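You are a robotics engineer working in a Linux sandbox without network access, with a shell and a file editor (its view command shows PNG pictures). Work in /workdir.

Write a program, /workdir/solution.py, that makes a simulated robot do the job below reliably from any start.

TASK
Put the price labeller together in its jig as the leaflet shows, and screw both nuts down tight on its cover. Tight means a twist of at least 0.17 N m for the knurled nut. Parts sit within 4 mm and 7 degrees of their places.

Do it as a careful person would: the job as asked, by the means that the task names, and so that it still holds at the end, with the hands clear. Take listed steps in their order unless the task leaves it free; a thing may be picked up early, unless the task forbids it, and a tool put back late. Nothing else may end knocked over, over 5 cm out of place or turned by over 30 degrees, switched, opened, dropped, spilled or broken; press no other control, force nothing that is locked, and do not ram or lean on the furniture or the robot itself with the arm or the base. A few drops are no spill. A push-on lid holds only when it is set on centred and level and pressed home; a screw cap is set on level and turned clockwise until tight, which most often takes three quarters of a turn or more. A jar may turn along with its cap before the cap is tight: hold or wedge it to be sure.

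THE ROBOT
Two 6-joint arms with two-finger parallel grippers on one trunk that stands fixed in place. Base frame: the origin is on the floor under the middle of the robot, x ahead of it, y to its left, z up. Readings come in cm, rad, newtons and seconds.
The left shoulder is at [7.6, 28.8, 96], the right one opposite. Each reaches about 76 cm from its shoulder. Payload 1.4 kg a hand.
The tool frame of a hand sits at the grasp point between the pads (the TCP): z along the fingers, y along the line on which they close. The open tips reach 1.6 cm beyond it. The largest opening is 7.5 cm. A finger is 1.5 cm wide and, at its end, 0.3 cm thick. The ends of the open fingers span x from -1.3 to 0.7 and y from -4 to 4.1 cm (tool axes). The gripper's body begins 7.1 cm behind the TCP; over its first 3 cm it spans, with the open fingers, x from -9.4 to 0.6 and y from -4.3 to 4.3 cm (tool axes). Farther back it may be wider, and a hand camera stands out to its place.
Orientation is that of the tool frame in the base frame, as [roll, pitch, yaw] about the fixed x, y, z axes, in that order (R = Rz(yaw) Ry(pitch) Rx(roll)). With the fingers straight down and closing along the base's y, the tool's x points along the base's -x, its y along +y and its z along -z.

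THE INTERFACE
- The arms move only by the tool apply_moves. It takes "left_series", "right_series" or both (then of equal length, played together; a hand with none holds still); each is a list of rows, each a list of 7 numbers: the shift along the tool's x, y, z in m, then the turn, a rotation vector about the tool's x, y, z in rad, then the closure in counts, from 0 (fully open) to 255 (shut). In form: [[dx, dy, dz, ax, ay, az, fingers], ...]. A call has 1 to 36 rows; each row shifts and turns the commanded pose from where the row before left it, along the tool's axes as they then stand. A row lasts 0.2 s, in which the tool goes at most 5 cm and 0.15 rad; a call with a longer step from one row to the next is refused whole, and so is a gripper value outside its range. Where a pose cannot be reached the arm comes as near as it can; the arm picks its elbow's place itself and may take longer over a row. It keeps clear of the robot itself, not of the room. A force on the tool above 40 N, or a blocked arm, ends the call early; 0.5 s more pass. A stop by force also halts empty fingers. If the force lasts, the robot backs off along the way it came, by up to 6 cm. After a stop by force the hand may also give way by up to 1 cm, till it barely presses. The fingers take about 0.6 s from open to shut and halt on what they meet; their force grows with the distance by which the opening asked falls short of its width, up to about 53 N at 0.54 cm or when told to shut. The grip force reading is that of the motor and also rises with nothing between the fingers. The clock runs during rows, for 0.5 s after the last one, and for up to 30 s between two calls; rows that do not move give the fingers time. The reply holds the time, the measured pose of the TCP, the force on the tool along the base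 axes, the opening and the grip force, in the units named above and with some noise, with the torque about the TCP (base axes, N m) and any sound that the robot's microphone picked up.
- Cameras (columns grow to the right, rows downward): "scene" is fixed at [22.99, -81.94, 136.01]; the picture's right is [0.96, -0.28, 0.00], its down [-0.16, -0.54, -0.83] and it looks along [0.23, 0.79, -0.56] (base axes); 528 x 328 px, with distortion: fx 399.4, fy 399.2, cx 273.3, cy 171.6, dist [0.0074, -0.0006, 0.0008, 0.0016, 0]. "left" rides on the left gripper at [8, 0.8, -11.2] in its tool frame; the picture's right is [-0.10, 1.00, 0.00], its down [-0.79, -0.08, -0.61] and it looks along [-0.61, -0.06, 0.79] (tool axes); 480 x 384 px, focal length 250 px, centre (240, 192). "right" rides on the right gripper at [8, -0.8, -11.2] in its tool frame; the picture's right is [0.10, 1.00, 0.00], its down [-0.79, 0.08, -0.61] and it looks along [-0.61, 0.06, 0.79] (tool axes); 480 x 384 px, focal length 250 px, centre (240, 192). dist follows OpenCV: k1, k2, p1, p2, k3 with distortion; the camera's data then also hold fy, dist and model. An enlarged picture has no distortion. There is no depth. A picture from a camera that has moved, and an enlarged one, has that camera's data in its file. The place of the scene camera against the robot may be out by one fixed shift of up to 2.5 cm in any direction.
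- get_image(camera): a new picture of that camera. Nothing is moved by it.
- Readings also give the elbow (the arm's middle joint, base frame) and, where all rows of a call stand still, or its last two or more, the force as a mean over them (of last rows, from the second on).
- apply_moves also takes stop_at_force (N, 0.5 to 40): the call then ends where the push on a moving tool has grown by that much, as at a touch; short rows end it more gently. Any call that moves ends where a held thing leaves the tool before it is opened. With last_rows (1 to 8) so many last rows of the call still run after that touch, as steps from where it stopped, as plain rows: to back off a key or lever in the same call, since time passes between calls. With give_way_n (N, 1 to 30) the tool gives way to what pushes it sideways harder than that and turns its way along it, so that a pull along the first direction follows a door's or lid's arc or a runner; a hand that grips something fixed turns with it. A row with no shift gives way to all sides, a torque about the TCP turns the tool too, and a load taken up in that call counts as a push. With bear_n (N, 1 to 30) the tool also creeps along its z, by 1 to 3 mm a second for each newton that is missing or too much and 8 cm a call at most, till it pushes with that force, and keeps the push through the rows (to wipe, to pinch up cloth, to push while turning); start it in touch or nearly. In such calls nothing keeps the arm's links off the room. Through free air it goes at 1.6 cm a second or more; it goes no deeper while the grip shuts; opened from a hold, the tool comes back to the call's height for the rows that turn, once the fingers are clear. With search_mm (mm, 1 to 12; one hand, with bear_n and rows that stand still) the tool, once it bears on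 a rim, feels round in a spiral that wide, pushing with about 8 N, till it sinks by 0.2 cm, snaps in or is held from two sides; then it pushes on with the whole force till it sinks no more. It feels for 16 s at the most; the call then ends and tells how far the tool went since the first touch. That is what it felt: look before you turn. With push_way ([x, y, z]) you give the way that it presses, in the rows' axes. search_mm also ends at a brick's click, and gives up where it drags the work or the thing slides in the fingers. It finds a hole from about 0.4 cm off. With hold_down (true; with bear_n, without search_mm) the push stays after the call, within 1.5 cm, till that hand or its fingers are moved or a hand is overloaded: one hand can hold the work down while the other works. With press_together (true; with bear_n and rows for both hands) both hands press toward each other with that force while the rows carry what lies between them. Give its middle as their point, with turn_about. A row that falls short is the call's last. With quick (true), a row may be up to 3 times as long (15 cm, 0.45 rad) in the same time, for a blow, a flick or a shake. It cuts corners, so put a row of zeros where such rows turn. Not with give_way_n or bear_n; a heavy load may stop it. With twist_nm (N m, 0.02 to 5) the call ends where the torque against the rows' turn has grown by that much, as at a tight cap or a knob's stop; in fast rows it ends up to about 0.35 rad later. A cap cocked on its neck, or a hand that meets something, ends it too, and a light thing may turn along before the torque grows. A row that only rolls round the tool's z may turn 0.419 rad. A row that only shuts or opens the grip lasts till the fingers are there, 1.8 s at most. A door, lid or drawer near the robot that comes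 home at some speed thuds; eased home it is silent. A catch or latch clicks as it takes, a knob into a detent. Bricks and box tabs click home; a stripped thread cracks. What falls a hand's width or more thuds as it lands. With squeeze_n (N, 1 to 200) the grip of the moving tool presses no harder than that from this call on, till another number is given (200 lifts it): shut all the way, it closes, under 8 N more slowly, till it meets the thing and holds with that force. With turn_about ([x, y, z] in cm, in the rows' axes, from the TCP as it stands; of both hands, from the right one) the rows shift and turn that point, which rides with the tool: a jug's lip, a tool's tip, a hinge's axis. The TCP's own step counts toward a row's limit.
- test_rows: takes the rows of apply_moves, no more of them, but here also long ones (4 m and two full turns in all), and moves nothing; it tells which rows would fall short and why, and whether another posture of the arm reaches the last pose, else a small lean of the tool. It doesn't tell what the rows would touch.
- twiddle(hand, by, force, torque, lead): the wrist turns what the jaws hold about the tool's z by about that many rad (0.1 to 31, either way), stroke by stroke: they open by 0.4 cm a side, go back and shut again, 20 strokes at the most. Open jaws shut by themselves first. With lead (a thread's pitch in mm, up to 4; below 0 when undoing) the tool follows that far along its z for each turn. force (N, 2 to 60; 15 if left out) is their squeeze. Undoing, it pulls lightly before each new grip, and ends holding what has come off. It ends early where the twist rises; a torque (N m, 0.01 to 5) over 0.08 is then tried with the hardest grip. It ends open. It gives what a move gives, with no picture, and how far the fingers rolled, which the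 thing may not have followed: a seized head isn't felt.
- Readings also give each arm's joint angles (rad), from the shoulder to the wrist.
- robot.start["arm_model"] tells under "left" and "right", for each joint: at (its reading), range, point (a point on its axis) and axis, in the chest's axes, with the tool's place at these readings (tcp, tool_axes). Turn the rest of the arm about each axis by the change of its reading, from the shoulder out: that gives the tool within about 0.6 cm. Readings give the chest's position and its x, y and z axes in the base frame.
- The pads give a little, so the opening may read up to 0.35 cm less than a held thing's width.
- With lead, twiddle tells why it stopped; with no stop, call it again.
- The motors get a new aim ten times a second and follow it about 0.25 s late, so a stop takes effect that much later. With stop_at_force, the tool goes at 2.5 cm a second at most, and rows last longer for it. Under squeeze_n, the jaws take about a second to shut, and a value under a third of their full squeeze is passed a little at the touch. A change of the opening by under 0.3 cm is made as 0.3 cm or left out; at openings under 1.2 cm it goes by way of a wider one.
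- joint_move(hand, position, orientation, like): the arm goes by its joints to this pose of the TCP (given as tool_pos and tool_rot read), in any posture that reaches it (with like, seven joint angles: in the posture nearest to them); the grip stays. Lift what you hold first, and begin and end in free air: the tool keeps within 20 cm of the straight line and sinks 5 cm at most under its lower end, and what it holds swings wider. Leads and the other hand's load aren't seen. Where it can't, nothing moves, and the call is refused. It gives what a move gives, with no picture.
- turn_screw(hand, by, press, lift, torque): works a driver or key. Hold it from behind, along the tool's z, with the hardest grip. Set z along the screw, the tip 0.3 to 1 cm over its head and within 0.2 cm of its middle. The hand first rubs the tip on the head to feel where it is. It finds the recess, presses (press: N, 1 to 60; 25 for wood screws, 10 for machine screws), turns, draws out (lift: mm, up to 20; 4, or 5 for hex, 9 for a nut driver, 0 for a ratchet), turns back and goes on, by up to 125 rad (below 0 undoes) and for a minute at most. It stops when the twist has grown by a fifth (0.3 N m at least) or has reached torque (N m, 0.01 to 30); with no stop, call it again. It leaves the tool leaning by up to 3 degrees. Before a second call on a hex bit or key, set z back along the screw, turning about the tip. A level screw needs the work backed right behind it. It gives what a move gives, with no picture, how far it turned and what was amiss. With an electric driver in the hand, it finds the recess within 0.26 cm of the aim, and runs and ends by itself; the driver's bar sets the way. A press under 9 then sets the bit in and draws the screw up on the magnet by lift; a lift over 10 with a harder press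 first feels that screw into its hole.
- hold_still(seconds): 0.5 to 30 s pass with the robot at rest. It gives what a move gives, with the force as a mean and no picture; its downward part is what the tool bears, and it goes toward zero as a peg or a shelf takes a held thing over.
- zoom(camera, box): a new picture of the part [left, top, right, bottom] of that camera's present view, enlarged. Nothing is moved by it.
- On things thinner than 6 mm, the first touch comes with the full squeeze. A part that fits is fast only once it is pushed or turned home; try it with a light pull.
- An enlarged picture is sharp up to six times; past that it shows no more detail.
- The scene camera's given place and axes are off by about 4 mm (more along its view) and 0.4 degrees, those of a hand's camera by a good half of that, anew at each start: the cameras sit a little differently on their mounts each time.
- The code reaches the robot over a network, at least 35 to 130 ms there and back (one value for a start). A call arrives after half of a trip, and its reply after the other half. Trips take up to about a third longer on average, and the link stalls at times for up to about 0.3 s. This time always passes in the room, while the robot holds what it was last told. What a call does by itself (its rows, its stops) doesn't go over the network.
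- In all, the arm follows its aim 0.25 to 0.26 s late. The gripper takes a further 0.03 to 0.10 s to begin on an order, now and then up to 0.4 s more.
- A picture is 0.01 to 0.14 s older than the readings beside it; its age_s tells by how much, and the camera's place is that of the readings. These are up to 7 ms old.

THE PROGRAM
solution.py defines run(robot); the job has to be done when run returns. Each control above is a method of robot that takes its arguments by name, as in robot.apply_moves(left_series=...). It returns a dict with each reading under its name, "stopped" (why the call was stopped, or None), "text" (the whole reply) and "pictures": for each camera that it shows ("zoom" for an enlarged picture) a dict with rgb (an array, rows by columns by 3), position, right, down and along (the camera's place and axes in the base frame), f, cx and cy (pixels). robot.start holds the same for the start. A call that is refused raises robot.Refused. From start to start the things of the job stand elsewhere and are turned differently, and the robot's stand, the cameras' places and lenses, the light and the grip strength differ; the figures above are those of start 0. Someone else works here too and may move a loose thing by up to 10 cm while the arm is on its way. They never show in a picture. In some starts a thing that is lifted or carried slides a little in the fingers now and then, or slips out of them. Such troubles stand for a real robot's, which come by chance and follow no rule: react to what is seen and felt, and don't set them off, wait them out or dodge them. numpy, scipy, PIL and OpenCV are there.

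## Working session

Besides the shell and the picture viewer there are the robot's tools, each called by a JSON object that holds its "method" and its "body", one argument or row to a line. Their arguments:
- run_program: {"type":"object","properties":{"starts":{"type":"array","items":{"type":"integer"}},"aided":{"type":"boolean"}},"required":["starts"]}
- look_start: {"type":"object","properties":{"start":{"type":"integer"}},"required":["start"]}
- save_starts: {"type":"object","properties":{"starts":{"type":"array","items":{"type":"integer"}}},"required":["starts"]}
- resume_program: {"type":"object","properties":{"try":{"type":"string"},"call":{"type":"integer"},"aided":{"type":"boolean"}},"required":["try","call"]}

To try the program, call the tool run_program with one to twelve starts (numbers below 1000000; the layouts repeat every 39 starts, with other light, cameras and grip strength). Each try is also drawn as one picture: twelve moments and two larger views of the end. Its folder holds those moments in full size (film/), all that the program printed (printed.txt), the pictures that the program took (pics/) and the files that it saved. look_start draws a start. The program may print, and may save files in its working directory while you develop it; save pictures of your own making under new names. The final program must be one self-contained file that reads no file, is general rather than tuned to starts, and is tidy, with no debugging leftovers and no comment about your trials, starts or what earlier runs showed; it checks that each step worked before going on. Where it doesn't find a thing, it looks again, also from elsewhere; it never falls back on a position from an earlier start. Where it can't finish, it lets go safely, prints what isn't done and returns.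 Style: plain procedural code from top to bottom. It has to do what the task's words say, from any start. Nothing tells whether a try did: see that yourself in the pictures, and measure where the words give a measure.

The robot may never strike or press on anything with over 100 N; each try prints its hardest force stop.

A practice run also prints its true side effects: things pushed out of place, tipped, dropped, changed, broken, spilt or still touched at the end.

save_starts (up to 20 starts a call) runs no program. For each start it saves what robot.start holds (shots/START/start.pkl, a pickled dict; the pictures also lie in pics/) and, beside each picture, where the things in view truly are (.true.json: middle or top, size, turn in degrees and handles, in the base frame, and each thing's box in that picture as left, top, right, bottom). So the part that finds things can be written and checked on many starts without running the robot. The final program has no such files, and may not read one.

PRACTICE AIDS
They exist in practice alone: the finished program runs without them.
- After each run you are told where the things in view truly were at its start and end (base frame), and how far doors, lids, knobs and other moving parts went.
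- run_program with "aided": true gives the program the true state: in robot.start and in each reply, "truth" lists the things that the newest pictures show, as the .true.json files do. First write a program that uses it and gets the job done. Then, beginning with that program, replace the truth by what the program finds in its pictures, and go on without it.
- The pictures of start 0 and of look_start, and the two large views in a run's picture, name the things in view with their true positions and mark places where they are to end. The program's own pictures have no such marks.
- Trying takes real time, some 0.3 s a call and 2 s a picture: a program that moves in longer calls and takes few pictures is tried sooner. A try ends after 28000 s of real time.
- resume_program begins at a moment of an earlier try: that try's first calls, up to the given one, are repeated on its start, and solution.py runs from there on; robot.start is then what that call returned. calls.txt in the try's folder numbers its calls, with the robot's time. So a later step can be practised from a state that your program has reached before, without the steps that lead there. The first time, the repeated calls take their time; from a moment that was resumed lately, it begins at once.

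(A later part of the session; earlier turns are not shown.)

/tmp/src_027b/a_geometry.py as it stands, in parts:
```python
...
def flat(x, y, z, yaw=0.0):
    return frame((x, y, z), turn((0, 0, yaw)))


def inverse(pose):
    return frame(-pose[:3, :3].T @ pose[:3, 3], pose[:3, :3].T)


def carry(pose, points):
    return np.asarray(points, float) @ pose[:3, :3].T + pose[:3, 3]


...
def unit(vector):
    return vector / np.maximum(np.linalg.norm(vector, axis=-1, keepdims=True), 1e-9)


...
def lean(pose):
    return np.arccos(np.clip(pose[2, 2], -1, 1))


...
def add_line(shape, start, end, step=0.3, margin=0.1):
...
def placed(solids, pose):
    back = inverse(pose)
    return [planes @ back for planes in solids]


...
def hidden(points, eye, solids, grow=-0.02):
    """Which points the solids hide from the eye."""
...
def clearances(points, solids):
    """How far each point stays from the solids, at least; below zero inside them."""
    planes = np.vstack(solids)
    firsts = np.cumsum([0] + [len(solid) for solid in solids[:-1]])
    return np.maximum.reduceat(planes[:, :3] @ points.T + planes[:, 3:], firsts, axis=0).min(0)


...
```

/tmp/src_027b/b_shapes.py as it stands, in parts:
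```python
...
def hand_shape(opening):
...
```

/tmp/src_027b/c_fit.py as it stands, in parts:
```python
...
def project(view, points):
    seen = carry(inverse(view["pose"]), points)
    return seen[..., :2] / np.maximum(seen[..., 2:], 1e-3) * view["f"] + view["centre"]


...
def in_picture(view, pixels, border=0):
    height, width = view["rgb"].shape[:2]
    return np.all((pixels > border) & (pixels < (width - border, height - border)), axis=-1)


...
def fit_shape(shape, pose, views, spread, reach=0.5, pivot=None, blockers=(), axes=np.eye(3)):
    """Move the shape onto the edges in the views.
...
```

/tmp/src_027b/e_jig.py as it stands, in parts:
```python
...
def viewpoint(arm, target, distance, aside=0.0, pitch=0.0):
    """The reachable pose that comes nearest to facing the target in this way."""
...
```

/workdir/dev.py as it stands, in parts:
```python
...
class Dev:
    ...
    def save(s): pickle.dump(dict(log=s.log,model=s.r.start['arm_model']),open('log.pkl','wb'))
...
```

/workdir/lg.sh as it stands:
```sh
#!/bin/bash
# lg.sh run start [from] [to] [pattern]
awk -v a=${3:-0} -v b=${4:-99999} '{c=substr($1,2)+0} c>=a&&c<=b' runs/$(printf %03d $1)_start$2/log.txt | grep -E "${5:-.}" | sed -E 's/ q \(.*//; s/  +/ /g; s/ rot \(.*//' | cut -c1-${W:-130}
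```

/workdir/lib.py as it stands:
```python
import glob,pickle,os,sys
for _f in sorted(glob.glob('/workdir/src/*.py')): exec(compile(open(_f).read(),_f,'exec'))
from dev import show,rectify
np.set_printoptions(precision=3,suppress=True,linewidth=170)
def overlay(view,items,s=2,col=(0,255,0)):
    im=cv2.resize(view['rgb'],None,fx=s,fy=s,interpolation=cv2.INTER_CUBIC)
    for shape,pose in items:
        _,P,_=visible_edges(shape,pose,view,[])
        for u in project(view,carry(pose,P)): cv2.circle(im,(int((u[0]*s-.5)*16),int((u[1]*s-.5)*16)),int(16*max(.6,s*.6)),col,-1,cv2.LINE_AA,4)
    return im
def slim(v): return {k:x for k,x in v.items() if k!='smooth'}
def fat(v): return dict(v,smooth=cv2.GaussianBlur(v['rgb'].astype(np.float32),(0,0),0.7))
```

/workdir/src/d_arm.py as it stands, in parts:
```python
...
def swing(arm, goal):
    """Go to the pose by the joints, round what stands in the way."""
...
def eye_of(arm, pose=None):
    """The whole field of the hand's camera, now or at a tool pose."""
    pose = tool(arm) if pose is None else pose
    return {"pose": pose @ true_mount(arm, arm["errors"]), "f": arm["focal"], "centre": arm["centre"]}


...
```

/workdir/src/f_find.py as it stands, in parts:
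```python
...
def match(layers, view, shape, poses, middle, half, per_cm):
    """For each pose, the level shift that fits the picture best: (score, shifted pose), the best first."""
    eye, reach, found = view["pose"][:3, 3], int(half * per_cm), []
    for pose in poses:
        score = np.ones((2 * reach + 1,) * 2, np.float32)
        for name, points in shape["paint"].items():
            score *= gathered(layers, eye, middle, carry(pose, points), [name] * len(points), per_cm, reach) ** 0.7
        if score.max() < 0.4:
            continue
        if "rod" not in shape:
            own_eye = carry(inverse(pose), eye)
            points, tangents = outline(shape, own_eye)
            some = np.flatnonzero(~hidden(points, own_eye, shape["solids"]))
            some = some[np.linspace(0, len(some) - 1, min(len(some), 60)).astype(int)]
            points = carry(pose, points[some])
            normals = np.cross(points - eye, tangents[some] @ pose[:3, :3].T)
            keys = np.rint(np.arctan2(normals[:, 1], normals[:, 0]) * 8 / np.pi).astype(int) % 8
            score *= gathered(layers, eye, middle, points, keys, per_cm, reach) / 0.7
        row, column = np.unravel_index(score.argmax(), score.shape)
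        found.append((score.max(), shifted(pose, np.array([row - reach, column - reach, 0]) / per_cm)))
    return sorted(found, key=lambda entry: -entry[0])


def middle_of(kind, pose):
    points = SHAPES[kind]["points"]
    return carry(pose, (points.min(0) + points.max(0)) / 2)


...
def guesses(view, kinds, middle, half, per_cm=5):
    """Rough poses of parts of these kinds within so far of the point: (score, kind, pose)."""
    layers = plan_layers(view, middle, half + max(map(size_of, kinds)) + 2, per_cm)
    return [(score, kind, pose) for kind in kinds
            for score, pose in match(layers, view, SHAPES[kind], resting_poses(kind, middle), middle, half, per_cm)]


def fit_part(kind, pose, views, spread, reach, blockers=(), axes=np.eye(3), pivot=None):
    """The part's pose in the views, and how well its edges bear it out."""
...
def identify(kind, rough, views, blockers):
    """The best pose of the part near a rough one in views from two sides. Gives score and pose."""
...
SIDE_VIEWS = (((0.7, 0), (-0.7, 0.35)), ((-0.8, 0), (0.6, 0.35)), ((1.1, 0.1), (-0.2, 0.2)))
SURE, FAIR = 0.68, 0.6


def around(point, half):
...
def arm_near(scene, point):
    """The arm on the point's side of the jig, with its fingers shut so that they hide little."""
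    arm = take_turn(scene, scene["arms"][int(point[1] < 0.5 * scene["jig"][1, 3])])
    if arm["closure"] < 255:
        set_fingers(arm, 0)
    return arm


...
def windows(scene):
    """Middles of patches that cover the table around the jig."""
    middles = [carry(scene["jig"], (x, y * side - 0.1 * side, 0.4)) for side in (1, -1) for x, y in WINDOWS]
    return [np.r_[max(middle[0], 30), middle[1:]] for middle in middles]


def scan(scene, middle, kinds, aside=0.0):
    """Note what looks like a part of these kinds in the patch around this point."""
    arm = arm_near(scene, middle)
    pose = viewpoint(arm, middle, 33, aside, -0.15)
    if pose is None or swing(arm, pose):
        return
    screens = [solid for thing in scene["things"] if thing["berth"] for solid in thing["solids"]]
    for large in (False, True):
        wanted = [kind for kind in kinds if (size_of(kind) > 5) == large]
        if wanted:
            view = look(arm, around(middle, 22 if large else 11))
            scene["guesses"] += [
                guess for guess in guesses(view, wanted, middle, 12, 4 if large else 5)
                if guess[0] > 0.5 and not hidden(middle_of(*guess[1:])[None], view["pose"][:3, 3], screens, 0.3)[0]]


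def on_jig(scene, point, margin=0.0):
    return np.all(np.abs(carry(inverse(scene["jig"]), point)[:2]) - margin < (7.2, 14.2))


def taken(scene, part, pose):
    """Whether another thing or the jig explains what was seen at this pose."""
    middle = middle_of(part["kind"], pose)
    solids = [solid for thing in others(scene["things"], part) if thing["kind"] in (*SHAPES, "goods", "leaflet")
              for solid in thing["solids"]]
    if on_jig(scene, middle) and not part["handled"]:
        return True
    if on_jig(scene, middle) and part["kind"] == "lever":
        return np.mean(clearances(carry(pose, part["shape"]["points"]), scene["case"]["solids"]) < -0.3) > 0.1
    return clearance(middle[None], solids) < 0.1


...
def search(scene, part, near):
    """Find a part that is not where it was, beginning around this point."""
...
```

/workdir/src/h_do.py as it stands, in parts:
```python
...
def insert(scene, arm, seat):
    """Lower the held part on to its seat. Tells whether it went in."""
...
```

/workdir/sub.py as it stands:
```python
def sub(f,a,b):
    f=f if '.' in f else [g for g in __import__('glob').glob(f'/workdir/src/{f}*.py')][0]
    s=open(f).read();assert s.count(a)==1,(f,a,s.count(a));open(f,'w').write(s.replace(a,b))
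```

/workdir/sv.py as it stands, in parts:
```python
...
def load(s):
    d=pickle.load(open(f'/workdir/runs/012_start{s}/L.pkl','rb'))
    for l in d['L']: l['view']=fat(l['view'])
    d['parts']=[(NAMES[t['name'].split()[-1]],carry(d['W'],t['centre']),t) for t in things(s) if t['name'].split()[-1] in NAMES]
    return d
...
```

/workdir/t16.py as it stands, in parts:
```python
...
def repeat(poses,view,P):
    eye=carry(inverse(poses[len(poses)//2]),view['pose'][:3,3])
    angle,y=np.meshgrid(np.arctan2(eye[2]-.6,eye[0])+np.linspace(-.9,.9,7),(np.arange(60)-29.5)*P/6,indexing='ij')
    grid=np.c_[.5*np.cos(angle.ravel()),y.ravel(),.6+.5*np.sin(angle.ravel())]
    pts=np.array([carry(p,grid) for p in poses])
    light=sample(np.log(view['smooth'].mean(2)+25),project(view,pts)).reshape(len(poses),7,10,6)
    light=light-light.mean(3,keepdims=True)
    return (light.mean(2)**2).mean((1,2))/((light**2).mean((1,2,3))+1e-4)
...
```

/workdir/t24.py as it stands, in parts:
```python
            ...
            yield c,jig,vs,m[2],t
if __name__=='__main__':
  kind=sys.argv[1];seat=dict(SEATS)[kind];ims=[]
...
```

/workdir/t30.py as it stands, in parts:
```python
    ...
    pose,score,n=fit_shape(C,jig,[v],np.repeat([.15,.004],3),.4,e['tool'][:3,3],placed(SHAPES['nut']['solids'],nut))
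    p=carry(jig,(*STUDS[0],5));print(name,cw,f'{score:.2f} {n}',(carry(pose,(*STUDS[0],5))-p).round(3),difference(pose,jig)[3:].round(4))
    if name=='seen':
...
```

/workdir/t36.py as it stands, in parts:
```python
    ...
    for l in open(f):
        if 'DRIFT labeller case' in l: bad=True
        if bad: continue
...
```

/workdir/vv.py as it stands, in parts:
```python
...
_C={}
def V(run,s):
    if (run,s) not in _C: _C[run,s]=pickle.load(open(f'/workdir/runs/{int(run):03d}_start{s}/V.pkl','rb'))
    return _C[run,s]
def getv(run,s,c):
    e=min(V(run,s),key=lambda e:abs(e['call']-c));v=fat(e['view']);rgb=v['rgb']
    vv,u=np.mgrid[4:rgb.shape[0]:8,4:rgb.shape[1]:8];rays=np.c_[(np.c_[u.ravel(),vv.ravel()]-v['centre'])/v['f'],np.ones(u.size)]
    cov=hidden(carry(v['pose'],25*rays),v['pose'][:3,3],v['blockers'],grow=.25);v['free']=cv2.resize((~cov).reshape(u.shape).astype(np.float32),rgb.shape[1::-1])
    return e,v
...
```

```bash
cd /workdir; ./lg.sh 28 11 100 400 'identify lever|PLAN|SEARCH|DONE|FAILED|LIFTS|DRIFT' | head -40; echo; ./lg.sh 28 16 100 400 'identify lever|PLAN|SEARCH|DONE|FAILED|LIFTS|DRIFT' | head -40
```

```text
[145] identify lever 0.72 (-26.0,10.5,1.5) y-78 T90
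[149] PLAN head left cost 0.9 pitch 7 open 4.7 seat
[179] DONE head (1.0,-0.1,0.2) t=305
[179] PLAN roller left cost 0.0 pitch 7 open 2.7 seat
[210] DONE roller (0.0,0.1,-0.4) t=352
[210] PLAN wheel left cost 0.1 pitch 7 open 3.8 seat
[241] DONE wheel (-0.2,0.5,-0.2) t=398
[241] PLAN lever left cost 3.4 pitch -33 open 3.9 via (-14.6,-1.0,13.0) y105 T37
[252] TAKE FAILED lever w 3.90/1.94
[258] identify lever 0.45 (-26.4,10.4,1.4) y173 T74
[264] identify lever 0.59 (-26.2,8.3,1.4) y150 T101
[266] identify lever 0.44 (-31.7,13.1,1.6) y67 T90
[270] identify lever 0.45 (-26.3,12.2,1.1) y-156 T76
[276] identify lever 0.43 (-6.7,19.0,0.8) y103 T61
[280] identify lever 0.37 (-25.8,14.6,2.9) y-84 T93
[284] identify lever 0.43 (-3.6,19.0,0.6) y117 T77
[290] identify lever 0.82 (-6.0,4.4,1.7) y13 T74
[290] SEARCH lever True
[290] PLAN lever none
[296] identify lever 0.65 (-6.1,4.6,1.1) y-134 T81
[304] identify lever 0.82 (-1.1,13.0,0.7) y-15 T88
[304] SEARCH lever True
[304] PLAN lever none
[310] identify lever 0.78 (-0.7,13.1,0.6) y-40 T84
[318] identify lever 0.72 (0.9,12.9,1.0) y40 T95
[324] identify lever 0.77 (-6.0,6.8,1.6) y-154 T71
[324] SEARCH lever True
[324] PLAN lever none
[330] identify lever 0.81 (-6.1,4.9,2.0) y-156 T76
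[330] PLAN lever none
[336] identify lever 0.56 (-5.9,4.8,3.1) y-139 T83
[344] identify lever 0.81 (-5.9,2.0,1.3) y13 T72
[344] SEARCH lever True
[344] PLAN lever left cost 3.6 pitch -12 open 3.1 via (-8.6,-1.1,13.0) y-60 T37
[352] TAKE FAILED lever w 3.20/1.94
[361] identify lever 0.82 (-6.0,4.0,1.7) y161 T105
[361] PLAN lever none
[367] identify lever 0.67 (-6.0,3.7,0.5) y107 T92
[375] identify lever 0.76 (-1.1,13.0,0.6) y-27 T86
[375] SEARCH lever True

[143] identify lever 0.55 (-27.6,11.4,1.6) y-121 T90
[148] identify lever 0.44 (15.9,-44.4,0.4) y92 T77
[152] identify lever 0.46 (12.7,-45.0,1.1) y164 T75
[156] identify lever 0.64 (-9.5,-29.5,1.1) y103 T5
[161] PLAN head left cost 1.0 pitch 7 open 4.7 seat
[192] DONE head (0.5,-0.1,0.3) t=369
[192] PLAN roller left cost 0.0 pitch 7 open 2.7 seat
[223] DONE roller (-0.3,0.2,-0.5) t=419
[223] PLAN wheel right cost 1.4 pitch 46 open 3.8 seat
[261] DONE wheel (0.3,0.4,-0.2) t=491
[282] identify lever 0.21 (-25.6,10.9,1.6) y109 T96
[286] identify lever 0.42 (-4.7,19.2,1.0) y102 T59
[288] identify lever 0.69 (-26.0,14.7,1.6) y160 T94
[288] SEARCH lever True
[288] PLAN lever none
[290] identify lever 0.65 (-26.3,16.7,1.3) y-178 T66
[290] PLAN lever none
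[292] identify lever 0.66 (-26.6,16.8,1.3) y-172 T72
[292] PLAN lever none
[298] identify lever 0.66 (-26.0,11.7,1.7) y-179 T64
[302] identify lever 0.40 (-3.7,20.0,2.3) y-45 T60
[304] identify lever 0.72 (-26.1,13.2,1.7) y-24 T91
[304] SEARCH lever True
[304] PLAN lever none
[306] identify lever 0.65 (-26.3,15.2,1.3) y176 T67
[306] PLAN lever none
[308] identify lever 0.87 (-26.9,13.6,2.0) y-142 T79
[308] PLAN lever none
[314] identify lever 0.66 (-26.1,11.2,1.5) y18 T64
[318] identify lever 0.42 (-4.6,19.2,1.0) y102 T59
[320] identify lever 0.73 (-26.1,13.4,1.5) y-90 T90
[320] SEARCH lever True
[320] PLAN lever none
[322] identify lever 0.66 (-25.9,12.6,1.0) y2 T65
[322] PLAN lever none
[326] identify lever 0.52 (-27.1,14.8,0.6) y144 T100
[330] identify lever 0.66 (-25.9,2.9,1.6) y-173 T98
[332] identify lever 0.65 (-26.2,8.6,1.8) y178 T65
[336] identify lever 0.49 (-27.0,13.5,0.2) y139 T100
[338] identify lever 0.71 (-26.0,6.0,1.5) y-52 T96
```

```bash
cd /workdir; for s in 9 10 12 13 18 5; do echo "== $s"; grep -E 'LIFTS|DRIFT|TAKE FAILED|SEARCH|STOPPED|TEXT|False|NOT TIGHT|none|NONE' runs/028_start$s/log.txt | cut -c1-120 | head -14; done; grep -h relax runs/028_start{9,10}/log.txt | head -24
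```

```text
== 9
== 10
[233]   TAKE FAILED wheel w 3.80/2.56
[233]   pick wheel False w 3.80/2.56
[790]   SEARCH nut True
== 12
[651] DRIFT return spring [ 57.6  -4.7  77.3 -90. ] [ 57.6  -4.4  77.3 -90. ] 45
[727] DRIFT feed wheel [ 53.4   6.3  76.7 145. ] [ 53.4   6.3  76.7 141. ] 0
== 13
[414] STOPPED apply_moves stopped in row 8 (right hand): the held thing left the tool; the commanded pose is now the mea
[414]   pick cover False w 3.11/5.00
[634] STOPPED apply_moves stopped in row 6 (left hand): the held thing left the tool; the commanded pose is now the meas
[634]   pick nut False w 1.07/2.36
[649]   SEARCH nut True
[659] STOPPED apply_moves stopped in row 6 (left hand): the held thing left the tool; the commanded pose is now the meas
[659]   pick nut False w 0.00/2.36
[674]   SEARCH nut True
== 18
== 5
[504] DRIFT ink roller [ 53.5   0.4  76.7 163. ] [ 53.3   0.3  76.7 169. ] 0
[703] DRIFT ink roller [ 53.3   0.3  76.7 169. ] [ 53.5   0.4  76.7 165. ] 0
[808] DRIFT return spring [ 57.6 -14.4  77.3 -90. ] [ 57.5 -14.7  77.3 -90. ] 68
[166]     relax (-0.3,-0.5,0.3) F (-1.0,-0.4,0.7)
[192]     relax (-0.7,-0.9,1.5) F (-2.6,1.8,0.7)
[223]     relax (-0.4,-0.4,0.4) F (-2.2,0.9,-0.3)
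[254]     relax (-0.0,0.3,1.0) F (-0.9,0.8,-0.6)
[285]     relax (-0.0,-0.6,0.7) F (-2.4,0.9,-0.9)
[317]     relax (0.8,0.3,2.4) F (-1.6,-0.4,-0.1)
[350]     relax (-0.6,-0.8,0.5) F (1.8,-0.7,0.9)
[418]     relax (-0.2,1.2,0.4) F (0.2,0.0,-0.8)
[451]     relax (-1.0,0.1,0.6) F (-3.1,0.8,-0.3)
[628]     relax (0.3,0.5,0.2) F (-0.5,0.3,0.3)
[661]     relax (-0.5,1.1,0.8) F (2.2,1.0,0.2)
[804]     relax (-0.2,0.2,-0.3) F (-1.0,0.2,0.2)
[181]     relax (-0.7,-0.7,0.1) F (-0.5,0.5,-0.8)
[213]     relax (-0.1,-0.4,1.4) F (-2.1,0.4,-0.9)
[261]     relax (-0.2,-0.6,0.2) F (-0.9,1.1,-0.4)
[299]     relax (0.1,-0.8,1.2) F (0.0,-0.6,-0.9)
[325]     relax (-0.1,-0.5,0.3) F (-1.3,0.6,-0.1)
[354]     relax (0.6,0.2,1.2) F (-1.4,-0.2,-0.6)
[387]     relax (-0.1,-0.5,0.6) F (-2.0,1.9,0.0)
[455]     relax (-0.3,0.8,0.2) F (0.2,-0.1,-0.2)
[487]     relax (-1.1,0.3,0.4) F (0.1,-0.2,-1.1)
[647]     relax (0.6,-0.4,-0.7) F (-8.0,4.5,3.0)
[811]     relax (-1.1,-0.5,2.6) F (1.9,0.6,-1.7)
[957]     relax (-0.2,0.7,-0.2) F (-3.2,-1.8,0.6)
```

```bash
cd /workdir; export OMP_NUM_THREADS=1 OPENBLAS_NUM_THREADS=1; cat > t39.py <<'E'
from vv import *
for s in (11,16):
    sc=pickle.load(open(f'runs/028_start{s}/scene_0.pkl','rb'))
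    T=[t for e in V(28,s) for t in e['truth'] or [] if 'lever' in t['name']][0];print(s,T,sc['jig'][:3,3])
    for e in V(28,s):
        if e['call']<120:
            px=project(e['view'],np.array(T['centre']))
            if in_picture(e['view'],px,0): print(' call',e['call'],px.round(),e['view']['f'])
    for g in sorted([g for g in sc['guesses'] if g[1]=='lever'],key=lambda g:-g[0])[:6]: print(f'{g[0]:.2f}',middle_of('lever',g[2]).round(1),np.degrees(lean(g[2])).round())
E
python t39.py
```

```text
11 {'name': 'squeeze lever', 'centre': [25.7, 37.0, 75.0], 'size': [12.0, 2.5, 2.0], 'yaw': -101.0, 'tilt': 0, 'foot_top_z': [74.0, 76.0]} [46.625  1.127 74.   ]
 call 80 [201.  58.] 463.0
 call 81 [238.  31.] 249.8
1.13 [39.9  5.4 75.6] 90.0
1.13 [40.1  4.4 75.6] 90.0
1.12 [39.9  5.9 75.6] 90.0
1.12 [40.1  5.1 75.6] 90.0
1.12 [40.1  5.6 75.6] 90.0
1.11 [40.1  5.2 75.6] 90.0
16 {'name': 'squeeze lever', 'centre': [24.3, 33.7, 75.0], 'size': [12.0, 2.5, 2.0], 'yaw': 103.0, 'tilt': 0, 'foot_top_z': [74.0, 76.0]} [44.715  1.505 74.   ]
 call 80 [146.  44.] 452.5
 call 81 [205.  24.] 249.8
1.14 [38.   5.5 75.6] 90.0
1.14 [38.   5.6 75.6] 90.0
1.12 [38.   6.1 75.6] 90.0
1.12 [38.   6.  75.6] 90.0
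1.12 [38.   5.8 75.6] 90.0
1.12 [38.   6.  75.6] 90.0
```

```bash
cd /workdir; export OMP_NUM_THREADS=1 OPENBLAS_NUM_THREADS=1; python vv.py -s 0.72 -n 28:11:80,81,144,145 28:16:80,81,143,155
```

```text
(no output)
```

View /tmp/a.png

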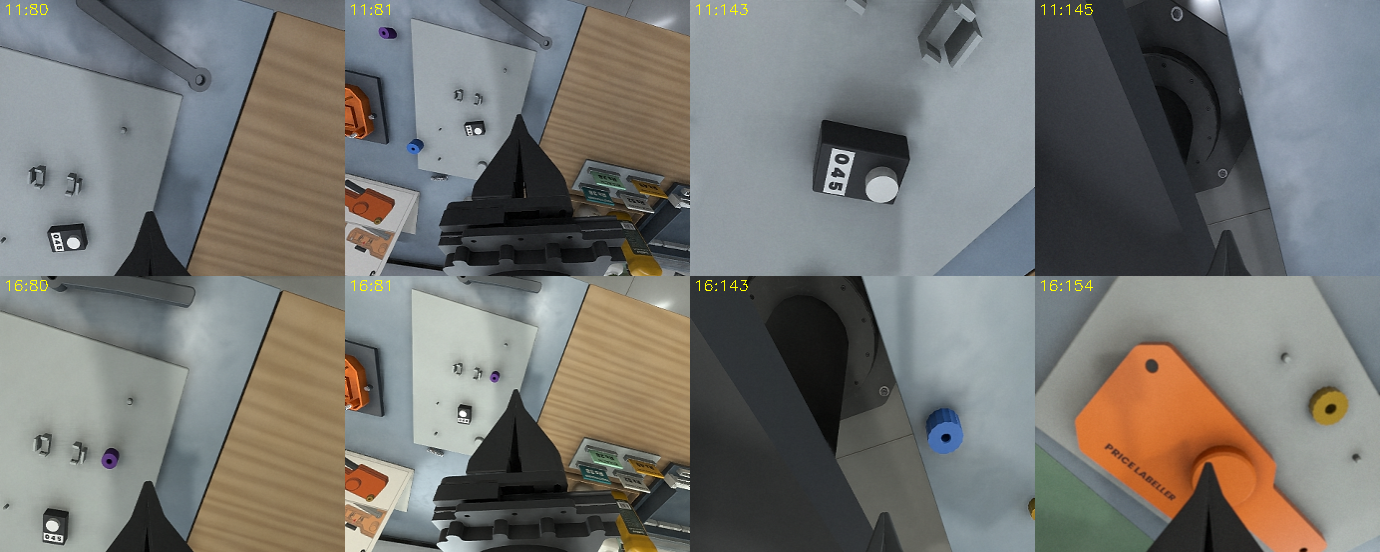

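```bash
cd /workdir; export OMP_NUM_THREADS=1 OPENBLAS_NUM_THREADS=1; cat > t40.py <<'E'
from lib import *
from PIL import Image
ims=[]
for run,s in ((28,11),(27,6),(28,5),(28,12)):
    sc=pickle.load(open(f'runs/{run:03d}_start{s}/scene_0.pkl','rb'))
    x,y=np.meshgrid(np.arange(16,84,.5),np.arange(-58,54,.5),indexing='ij');P=np.dstack([x,y,0*x+74.5]).reshape(-1,3);cnt=np.zeros(len(P));none=[]
    for m in windows(sc):
        arm=sc['arms'][int(m[1]<.5*sc['jig'][1,3])];pose=viewpoint(arm,m,33,0,-.15)
        if pose is None: none.append(m[:2].round());continue
        v=eye_of(arm,pose);v['rgb']=np.zeros((384,480));eye=v['pose'][:3,3]
        ok=in_picture(v,project(v,P),5)&(np.abs(P-m)[:,:2].max(1)<12)
        ok[ok]=~hidden(P[ok],eye,placed(hand_shape(0.0)['solids'][:-1],pose)+[q for t in sc['things'] if t['berth'] or t['kind']=='case' for q in t['solids']],.25)
        cnt+=ok
    print(s,sc['jig'][:2,3].round(),none)
    im=np.dstack([(cnt==0)*200,np.minimum(cnt,3)*80,0*cnt]).reshape(*x.shape,3).astype(np.uint8)
    for a in sc['arms']: cv2.circle(im,(int((a['base'][1]+58)*2),int((a['base'][0]-16)*2)),140,(255,255,255),1)
    im[8]=255
    ims.append(cv2.resize(im[::-1,::-1],None,fx=2.5,fy=2.5,interpolation=0))
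Image.fromarray(np.vstack([np.hstack(ims[:2]),np.hstack(ims[2:])])).save('/tmp/a.png')
E
python t40.py
```

```text
11 [47.  1.] []
6 [41. -9.] []
5 [55. -9.] []
12 [55.  1.] []
```

View /tmp/a.png

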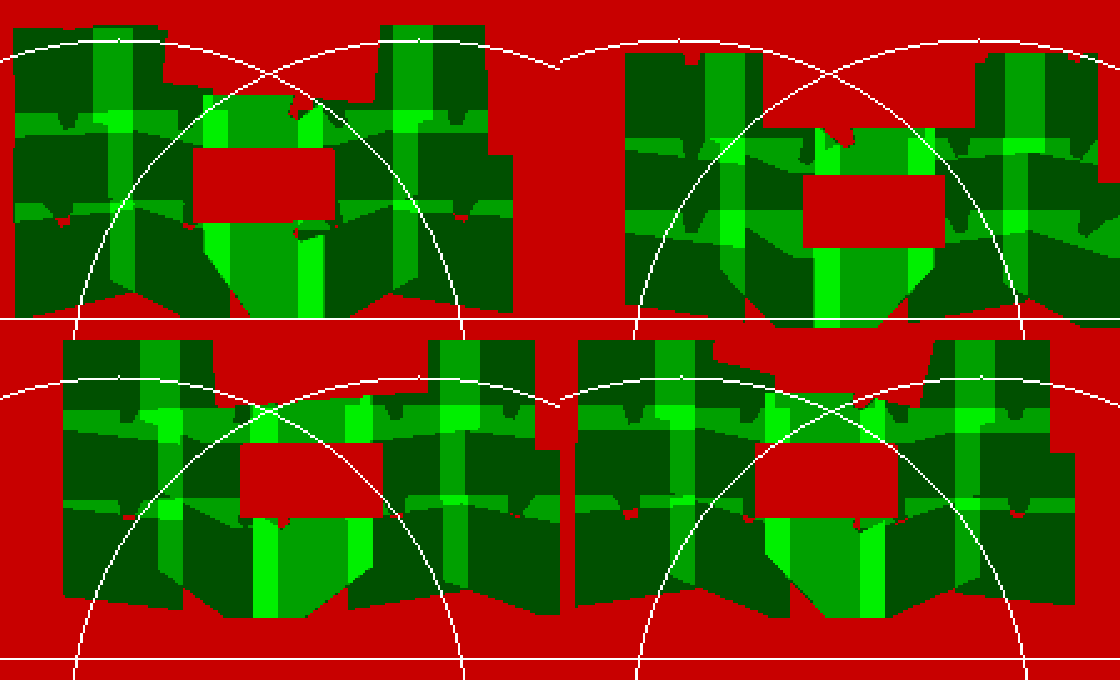

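```bash
cd /workdir; export OMP_NUM_THREADS=1 OPENBLAS_NUM_THREADS=1; cat > t41.py <<'E'
from vv import *
import re,vv
part=int(sys.argv[1]);out=[]
for n,f in enumerate(sorted(glob.glob('runs/02[0678]_start*/log.txt'))):
    if n%2!=part or not os.path.exists(f.replace('log.txt','scene_0.pkl')): continue
    run,s=int(f[5:8]),int(f.split('start')[1].split('/')[0]);sc=pickle.load(open(f.replace('log.txt','scene_0.pkl'),'rb'));vv._C.clear()
    for l in open(f):
        if 'DRIFT labeller case' in l: break
        m=re.search(r'\[(\d+)\] +identify lever (\d\.\d\d) \((.*?)\) y(-?\d+) T(\d+)',l)
        if not m: continue
        c=int(m[1]);mid=carry(sc['jig'],np.array(list(map(float,m[3].split(',')))))
        es=[e for e in V(run,s) if c-6<=e['call']<=c and e['view']['f']>300 and not(e['fits'] and e['fits'][0][0]=='case') and np.linalg.norm(project(e['view'],mid)-(240,192))<200][-2:]
        if not es: continue
        views=[getv(run,s,e['call'])[1] for e in es]
        T=[t for e in V(run,s) if e['call']<=c+3 for t in e['truth'] or [] if 'lever' in t['name']]
        true=bool(T) and np.linalg.norm(T[-1]['centre'][:2]-mid[:2]+sc['jig'][:2,3]-np.round((sc['jig'][:2,3]-1)/5)*5-1)<1.5
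        bl=sc['case']['solids'];best=(0,None)
        rough=max(guesses(views[0],['lever'],np.r_[mid[:2],mid[2]-.8],1.0,4) or [(0,0,flat(*mid))],key=lambda g:g[0])[2]
        score,pose=identify('lever',rough,views,bl)
        out.append(dict(run=run,s=s,call=c,true=true,logged=float(m[2]),score=score,pose=pose,jig=sc['jig'],views=[{k:x for k,x in v.items() if k not in('smooth','colours')} for v in views]))
        print(run,s,c,true,m[2],f'{score:.2f}',flush=True)
pickle.dump(out,open(f'/tmp/lever{part}.pkl','wb'))
E
(timeout 570 python t41.py 0 > /tmp/o1 2>&1 & timeout 570 python t41.py 1 > /tmp/o2 2>&1; wait); cat /tmp/o1 /tmp/o2 | awk '{printf "%s:%s:%s %s %s/%s | ", $1,$2,$3,substr($4,1,1),$5,$6}'; ls -la /tmp/lever*.pkl
```

```text
20:0:162 T 0.86/0.91 | 20:0:297 T 0.95/0.96 | 20:2:149 T 0.73/0.88 | 20:2:279 T 0.89/0.89 | 20:2:309 T 0.95/0.91 | 20:5:149 T 0.75/0.76 | 20:5:257 T 0.81/0.81 | 20:5:278 T 0.77/0.77 | 20:5:298 T 0.78/0.79 | 20:5:318 T 0.84/0.82 | 20:5:339 T 0.63/0.77 | 20:5:359 T 0.77/0.75 | 20:5:379 F 0.78/0.75 | 20:5:390 T 0.84/0.84 | 20:7:147 F 0.77/0.71 | 20:7:152 F 0.38/0.31 | 20:7:157 F 0.74/0.73 | 20:7:162 F 0.54/0.80 | 20:7:293 F 0.74/0.76 | 20:7:298 F 0.52/0.59 | 20:7:302 F 0.54/0.60 | 20:7:313 F 0.76/0.75 | 20:7:317 F 0.75/0.71 | 20:7:323 F 0.70/0.74 | 20:7:327 F 0.69/0.73 | 20:7:333 F 0.59/0.59 | 20:7:340 F 0.47/0.68 | 20:7:344 F 0.52/0.53 | 20:7:348 F 0.52/0.52 | 20:7:355 F 0.73/0.73 | 20:7:359 F 0.57/0.55 | 20:7:363 F 0.43/0.29 | 20:7:370 F 0.25/0.22 | 20:7:374 F 0.58/0.62 | 20:7:378 F 0.41/0.55 | 20:7:384 F 0.17/0.23 | 20:7:393 F 0.48/0.50 | 20:7:403 F 0.39/0.45 | 20:7:407 T 0.92/0.92 | 20:7:438 T 0.91/0.89 | 27:10:149 F 0.46/0.50 | 27:10:153 T 0.89/0.89 | 27:12:147 T 0.91/0.84 | 27:12:268 T 0.88/0.87 | 27:3:149 T 0.94/0.94 | 27:3:270 T 0.93/0.93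 | 27:3:369 T 0.91/0.88 | 27:9:161 T 0.91/0.91 | 27:9:318 T 0.92/0.90 | 28:11:145 F 0.72/0.73 | 28:11:258 F 0.45/0.45 | 28:11:264 F 0.59/0.62 | 28:11:266 F 0.44/0.60 | 28:11:270 F 0.45/0.33 | 28:11:276 F 0.43/0.33 | 28:11:280 F 0.37/0.35 | 28:11:284 F 0.43/0.42 | 28:11:290 F 0.82/0.82 | 28:11:296 F 0.65/0.67 | 28:11:304 F 0.82/0.63 | 28:11:310 F 0.78/0.61 | 28:11:318 F 0.72/0.64 | 28:11:324 F 0.77/0.65 | 28:11:330 F 0.81/0.77 | 28:11:336 F 0.56/0.59 | 28:11:344 F 0.81/0.65 | 28:11:361 F 0.82/0.80 | 28:11:367 F 0.67/0.66 | 28:11:375 F 0.76/0.64 | 28:11:381 F 0.77/0.63 | 28:11:389 F 0.70/0.60 | 28:13:149 T 0.87/0.87 | 28:13:297 T 0.84/0.84 | 28:13:400 T 0.82/0.81 | 28:18:147 T 0.90/0.92 | 28:18:274 T 0.84/0.84 | 28:18:309 T 0.90/0.82 | 28:18:408 T 0.86/0.85 | 28:9:149 T 0.93/0.93 | 28:9:296 T 0.86/0.83 | 28:9:388 T 0.86/0.85 | 20:1:147 T 0.86/0.86 | 20:1:290 T 0.90/0.90 | 20:4:147 T 0.89/0.89 | 20:4:290 T 0.93/0.87 | 20:6:145 T 0.93/0.93 | 20:6:269 T 0.90/0.89 | 20:8:149 T 0.94/0.94 | 20:8:268 T 0.90/0.86 | 27:0:164 T 0.88/0.88 | 27:0:305 T 0.96/0.96 | 27:11:147 F 0.63/0.64 | 27:13:153 T 0.88/0.88 | 27:13:279 T 0.95/0.88 | 27:6:145 T 0.91/0.92 | 27:6:266 T 0.92/0.91 | 27:6:363 T 0.89/0.91 | 28:10:150 F 0.54/0.56 | 28:10:155 T 0.92/0.92 | 28:10:310 T 0.90/0.95 | 28:10:425 T 0.83/0.82 | 28:12:147 T 0.93/0.93 | 28:12:287 T 0.89/0.88 | 28:12:378 T 0.86/0.85 | 28:16:143 F 0.55/0.54 | 28:16:148 F 0.44/0.44 | 28:16:152 F 0.46/0.46 | 28:16:156 F 0.64/0.32 | 28:16:282 F 0.21/0.63 | 28:16:286 F 0.42/0.27 | 28:16:288 F 0.69/0.43 | 28:16:290 F 0.65/0.41 | 28:16:292 F 0.66/0.43 | 28:16:298 F 0.66/0.44 | 28:16:302 F 0.40/0.27 | 28:16:304 F 0.72/0.46 | 28:16:306 F 0.65/0.47 | 28:16:308 F 0.87/0.54 | 28:16:314 F 0.66/0.57 | 28:16:318 F 0.42/0.42 | 28:16:320 F 0.73/0.47 | 28:16:322 F 0.66/0.47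 | 28:16:326 F 0.52/0.50 | 28:16:330 F 0.66/0.53 | 28:16:332 F 0.65/0.43 | 28:16:336 F 0.49/0.50 | 28:16:338 F 0.71/0.60 | 28:5:149 T 0.79/0.79 | 28:5:282 T 0.87/0.88 | 28:5:331 T 0.95/0.94 | 28:5:445 T 0.88/0.85 | -rw-r--r-- 1 agent agent 207565172 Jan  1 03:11 /tmp/lever0.pkl
-rw-r--r-- 1 agent agent 119466355 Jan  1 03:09 /tmp/lever1.pkl
```

```bash
cd /workdir; export OMP_NUM_THREADS=1 OPENBLAS_NUM_THREADS=1; cat > t42.py <<'E'
from lib import *
from PIL import Image
D=pickle.load(open('/tmp/lever0.pkl','rb'))+pickle.load(open('/tmp/lever1.pkl','rb'))
for d in D:
    if (d['run'],d['s'],d['call'])==(20,5,379): d['true']=True
if __name__=='__main__':
    want=[(20,5,149),(20,5,339),(20,5,379),(28,5,149),(20,7,147),(20,7,162),(28,11,145),(28,11,290),(28,11,330),(20,7,313),(28,18,274),(28,13,400)]
    ims=[]
    for d in D:
        if (d['run'],d['s'],d['call']) in want:
            v=fat(d['views'][0]);im=overlay(v,[(SHAPES['lever'],d['pose'])],.72);cv2.putText(im,f"{d['s']}:{d['call']} {d['true']} {d['score']:.2f}",(3,14),0,.5,(255,255,0),1);ims.append(cv2.resize(im,(345,276)))
    Image.fromarray(np.vstack([np.hstack(ims[i:i+4]) for i in range(0,12,4)])).save('/tmp/a.png')
E
python t42.py
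```

```text
(no output)
```

View /tmp/a.png

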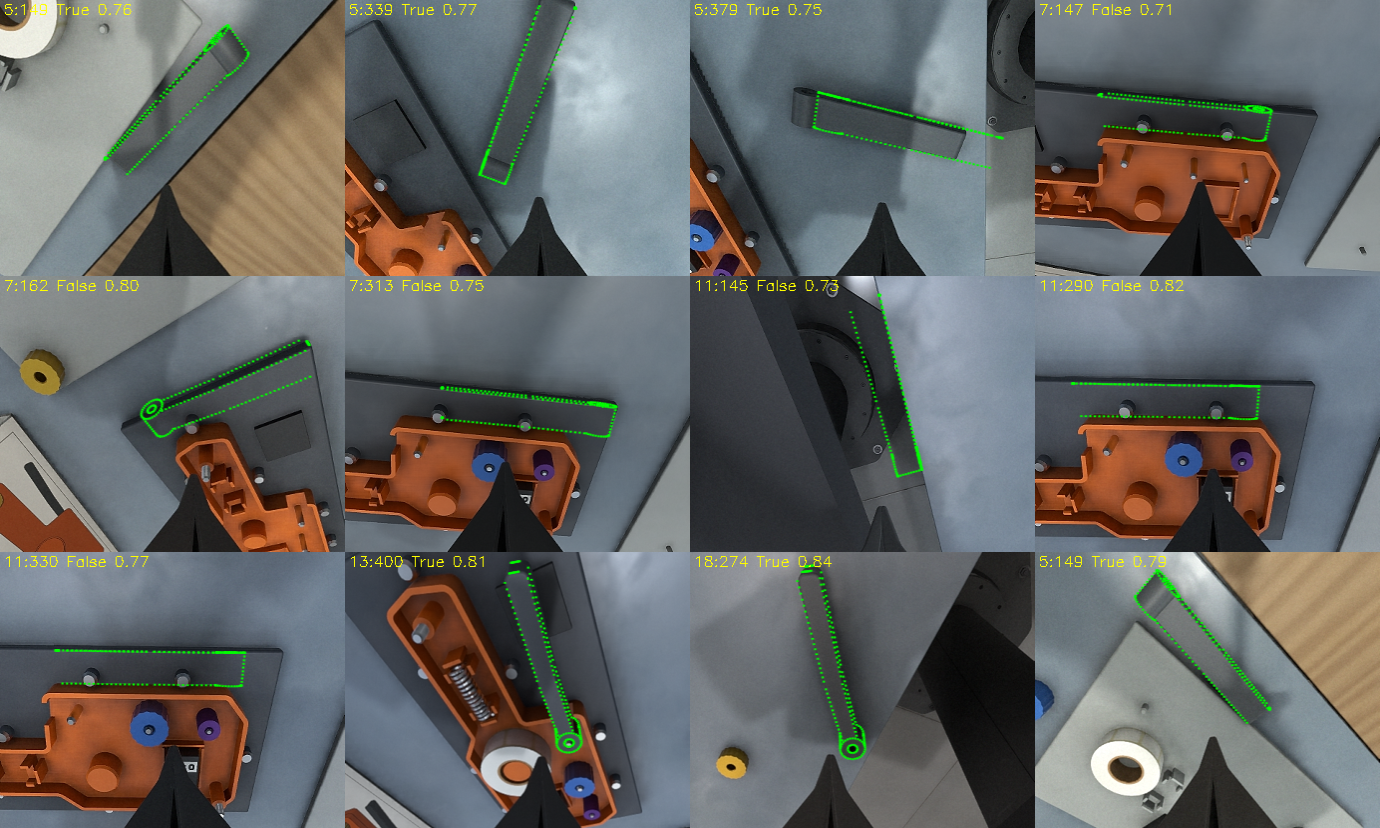

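```bash
cd /workdir; export OMP_NUM_THREADS=1 OPENBLAS_NUM_THREADS=1; cat > /tmp/ed.py <<'E'
import sys,re;sys.path.insert(0,'/workdir')
from sub import sub
sub('b_shapes','''        add_line(shape, (*back[2], z), (*front[2], z), 0.1, 0.35)
''','''        add_line(shape, (*back[2], z), (*front[2], z), 0.1, 0.35)
    shape["barrels"] += [(*corner, 0.12, 0.1, 1.86) for corner in np.linspace(back[2], front[2], 10)[[1, -2]] + (0.02, 0.12)]
''')
E
python /tmp/ed.py; cat > t43.py <<'E'
from t42 import *
L=SHAPES['lever']
keep=np.abs(L['tangents']@unit(np.array([.1,1,0])))<.8
E=dict(L,points=L['points'][keep],tangents=L['tangents'][keep])
part=int(sys.argv[1]);out=[]
for n,d in enumerate(D):
    if n%2!=part or (d['score']<.5 and not d['true']) or (d['true'] and d['score']>.86 and n%3): continue
    views=[fat(v) for v in d['views']];bl=placed(CASE['solids'],d['jig'])
    sc,pose=identify('lever',d['pose'],views,bl);es=[]
    for v in views:
        p=fit_part('lever',pose,[v],np.repeat([.2,.03],3),.4,bl)[0]
        es.append(fit_shape(E,p,[v],np.repeat([.02,.002],3),.1,middle_of('lever',p),bl)[1:])
    q=inverse(d['jig'])@pose;P=carry(q,L['points'])
    print(d['true'],f'{np.mean([e[0] for e in es]):.2f}',f"{d['run']}:{d['s']}:{d['call']} {sc:.2f}",[(round(float(e[0]),2),e[1]) for e in es],f'T{np.degrees(lean(pose)):.0f} low {P[:,2].min():.1f}',flush=True)
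E
(timeout 570 python t43.py 0 > /tmp/o1 2>&1 & timeout 570 python t43.py 1 > /tmp/o2 2>&1; wait); cat /tmp/o1 /tmp/o2 | sort > /tmp/o; grep -c False /tmp/o; grep False /tmp/o | tail -16; grep True /tmp/o | head -20
```

```text
46
False 0.63 28:16:330 0.51 [(0.46, 26), (0.8, 45)] T82 low 0.3
False 0.69 20:7:355 0.78 [(0.75, 56), (0.64, 55)] T68 low 2.1
False 0.69 28:16:143 0.53 [(0.69, 42)] T90 low -0.5
False 0.70 28:16:282 0.65 [(0.7, 56)] T61 low 0.5
False 0.70 28:16:338 0.62 [(0.73, 67), (0.67, 48)] T96 low 0.8
False 0.72 28:11:304 0.67 [(0.68, 22), (0.76, 41)] T92 low 0.1
False 0.73 20:7:157 0.66 [(0.93, 14), (0.54, 26)] T109 low -0.2
False 0.73 20:7:359 0.55 [(0.89, 56), (0.57, 74)] T94 low 0.6
False 0.74 20:7:340 0.64 [(0.54, 26), (0.94, 16)] T82 low -0.5
False 0.74 28:11:290 0.81 [(0.8, 45), (0.68, 44)] T106 low 0.5
False 0.75 20:7:313 0.76 [(0.81, 16), (0.68, 19)] T73 low 0.2
False 0.75 28:11:375 0.68 [(0.7, 23), (0.8, 40)] T95 low 0.1
False 0.76 28:11:310 0.70 [(1.0, 28), (0.51, 39)] T96 low -0.4
False 0.78 28:11:145 0.71 [(0.78, 59)] T90 low 0.4
False 0.78 28:11:330 0.83 [(0.79, 43), (0.77, 39)] T105 low 0.3
False 0.87 20:7:293 0.76 [(1.0, 6), (0.74, 19)] T73 low -0.0
True 0.63 28:18:309 0.80 [(0.41, 66), (0.85, 39)] T3 low 1.4
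True 0.65 28:5:445 0.83 [(0.54, 41), (0.76, 42)] T6 low 1.1
True 0.66 20:8:268 0.86 [(0.71, 34), (0.62, 42)] T2 low 1.7
True 0.69 20:5:149 0.76 [(0.8, 55), (0.58, 66)] T90 low 0.4
True 0.70 28:12:287 0.85 [(0.63, 68), (0.78, 67)] T1 low 1.6
True 0.72 20:4:290 0.87 [(0.52, 79), (0.92, 50)] T1 low 1.8
True 0.72 27:6:363 0.88 [(0.78, 67), (0.67, 45)] T2 low 1.7
True 0.74 28:5:149 0.79 [(0.75, 55), (0.74, 66)] T88 low 0.1
True 0.75 20:5:339 0.81 [(0.64, 59), (0.85, 79)] T89 low -0.1
True 0.75 20:5:379 0.74 [(0.72, 57), (0.79, 43)] T76 low 1.6
True 0.75 28:10:310 0.91 [(0.86, 50), (0.64, 42)] T1 low 1.7
True 0.76 20:5:318 0.80 [(0.77, 69), (0.76, 79)] T89 low 0.0
True 0.76 28:10:425 0.81 [(0.86, 42), (0.67, 57)] T4 low 1.4
True 0.77 20:1:147 0.81 [(0.85, 34), (0.68, 63)] T2 low -0.1
True 0.77 28:12:378 0.83 [(0.65, 57), (0.88, 42)] T4 low 1.5
True 0.78 27:3:270 0.91 [(0.78, 65), (0.78, 45)] T2 low 1.9
True 0.79 20:5:257 0.80 [(0.85, 81), (0.73, 78)] T89 low 0.2
True 0.79 20:5:278 0.80 [(0.75, 81), (0.83, 78)] T88 low -0.0
True 0.80 28:18:408 0.84 [(0.86, 37), (0.74, 68)] T3 low 1.4
True 0.81 20:5:359 0.79 [(0.79, 77), (0.83, 78)] T88 low -0.0
```

```bash
cd /workdir; export OMP_NUM_THREADS=1 OPENBLAS_NUM_THREADS=1; cat > /tmp/ed.py <<'E'
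import sys,re;sys.path.insert(0,'/workdir')
from sub import sub
sub('f_find','''def scan(scene, middle, kinds, aside=0.0):
    """Note what looks like a part of these kinds in the patch around this point."""
    arm = arm_near(scene, middle)
    pose = viewpoint(arm, middle, 33, aside, -0.15)
    if pose is None or swing(arm, pose):
        return
    screens = [solid for thing in scene["things"] if thing["berth"] for solid in thing["solids"]]
''','''def overlook(scene, arm, middle, aside, screens):
    """The pose that shows most of the patch around this point, preferably from this side."""
    points = middle + np.array([(x, y, 0) for x in np.linspace(-11, 11, 9) for y in np.linspace(-11, 11, 9)])
    points, best = points[points[:, 0] > scene["jig"][0, 3] - TABLE_EDGE], (-np.inf, None)
    for more in (0, 0.4, -0.4, 0.8, -0.8, 1.2, -1.2, 1.6, -1.6):
        pose = viewpoint(arm, middle, 35, aside + more, -0.15)
        if pose is not None and len(points):
            view = eye_of(arm, pose)
            shown = np.all(np.abs(project(view, points) / view["centre"] - 1) < 0.97, 1)
            shown &= ~hidden(points, view["pose"][:3, 3], screens + placed(hand_shape(0.0)["solids"][:-1], pose), 0.25)
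            best = max(best, (shown.mean() - 0.06 * abs(more), pose), key=lambda entry: entry[0])
    return best[1]


def scan(scene, middle, kinds, aside=0.0):
    """Note what looks like a part of these kinds in the patch around this point."""
    arm = arm_near(scene, middle)
    screens = [solid for thing in scene["things"] if thing["berth"] for solid in thing["solids"]]
    pose = overlook(scene, arm, middle, aside, screens)
    if pose is None or swing(arm, pose):
        return
''')
sub('f_find','''    if on_jig(scene, middle) and not part["handled"]:
        return True
    if on_jig(scene, middle) and part["kind"] == "lever":
        return np.mean(clearances(carry(pose, part["shape"]["points"]), scene["case"]["solids"]) < -0.3) > 0.1
''','''    if middle[0] < scene["jig"][0, 3] - TABLE_EDGE + 1 or on_jig(scene, middle) and not part["handled"]:
        return True
    if part["kind"] == "lever" and on_jig(scene, middle, 0.8):
        sunk = np.mean(clearances(carry(pose, part["shape"]["points"]), scene["case"]["solids"]) < -0.3) > 0.1
        return sunk or 0.5 < lean(pose) < 2.6 and middle[2] < TABLE + RIM
''')
sub('f_find','"""Whether another thing or the jig explains','"""Whether another thing, the jig or the table\'s edge explains')
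sub('f_find','SURE, FAIR = 0.68, 0.6\n','SURE, FAIR = 0.68, 0.6\nTABLE_EDGE = 26.0\n')
sub('f_find','np.r_[max(middle[0], 30), middle[1:]]','np.r_[max(middle[0], 28), middle[1:]]')
sub('t40.py',"pose=viewpoint(arm,m,33,0,-.15)","pose=overlook(sc,arm,m,0,[q for t in sc['things'] if t['berth'] for q in t['solids']])")
sub('t40.py',"im[8]=255","im[max(0,int(2*(sc['jig'][0,3]-42)))]=255")
E
python /tmp/ed.py; time python t40.py
```

```text
11 [47.  1.] []
6 [41. -9.] []
5 [55. -9.] []
12 [55.  1.] []
real	0m6.689s
user	0m6.065s
sys	0m0.153s
```

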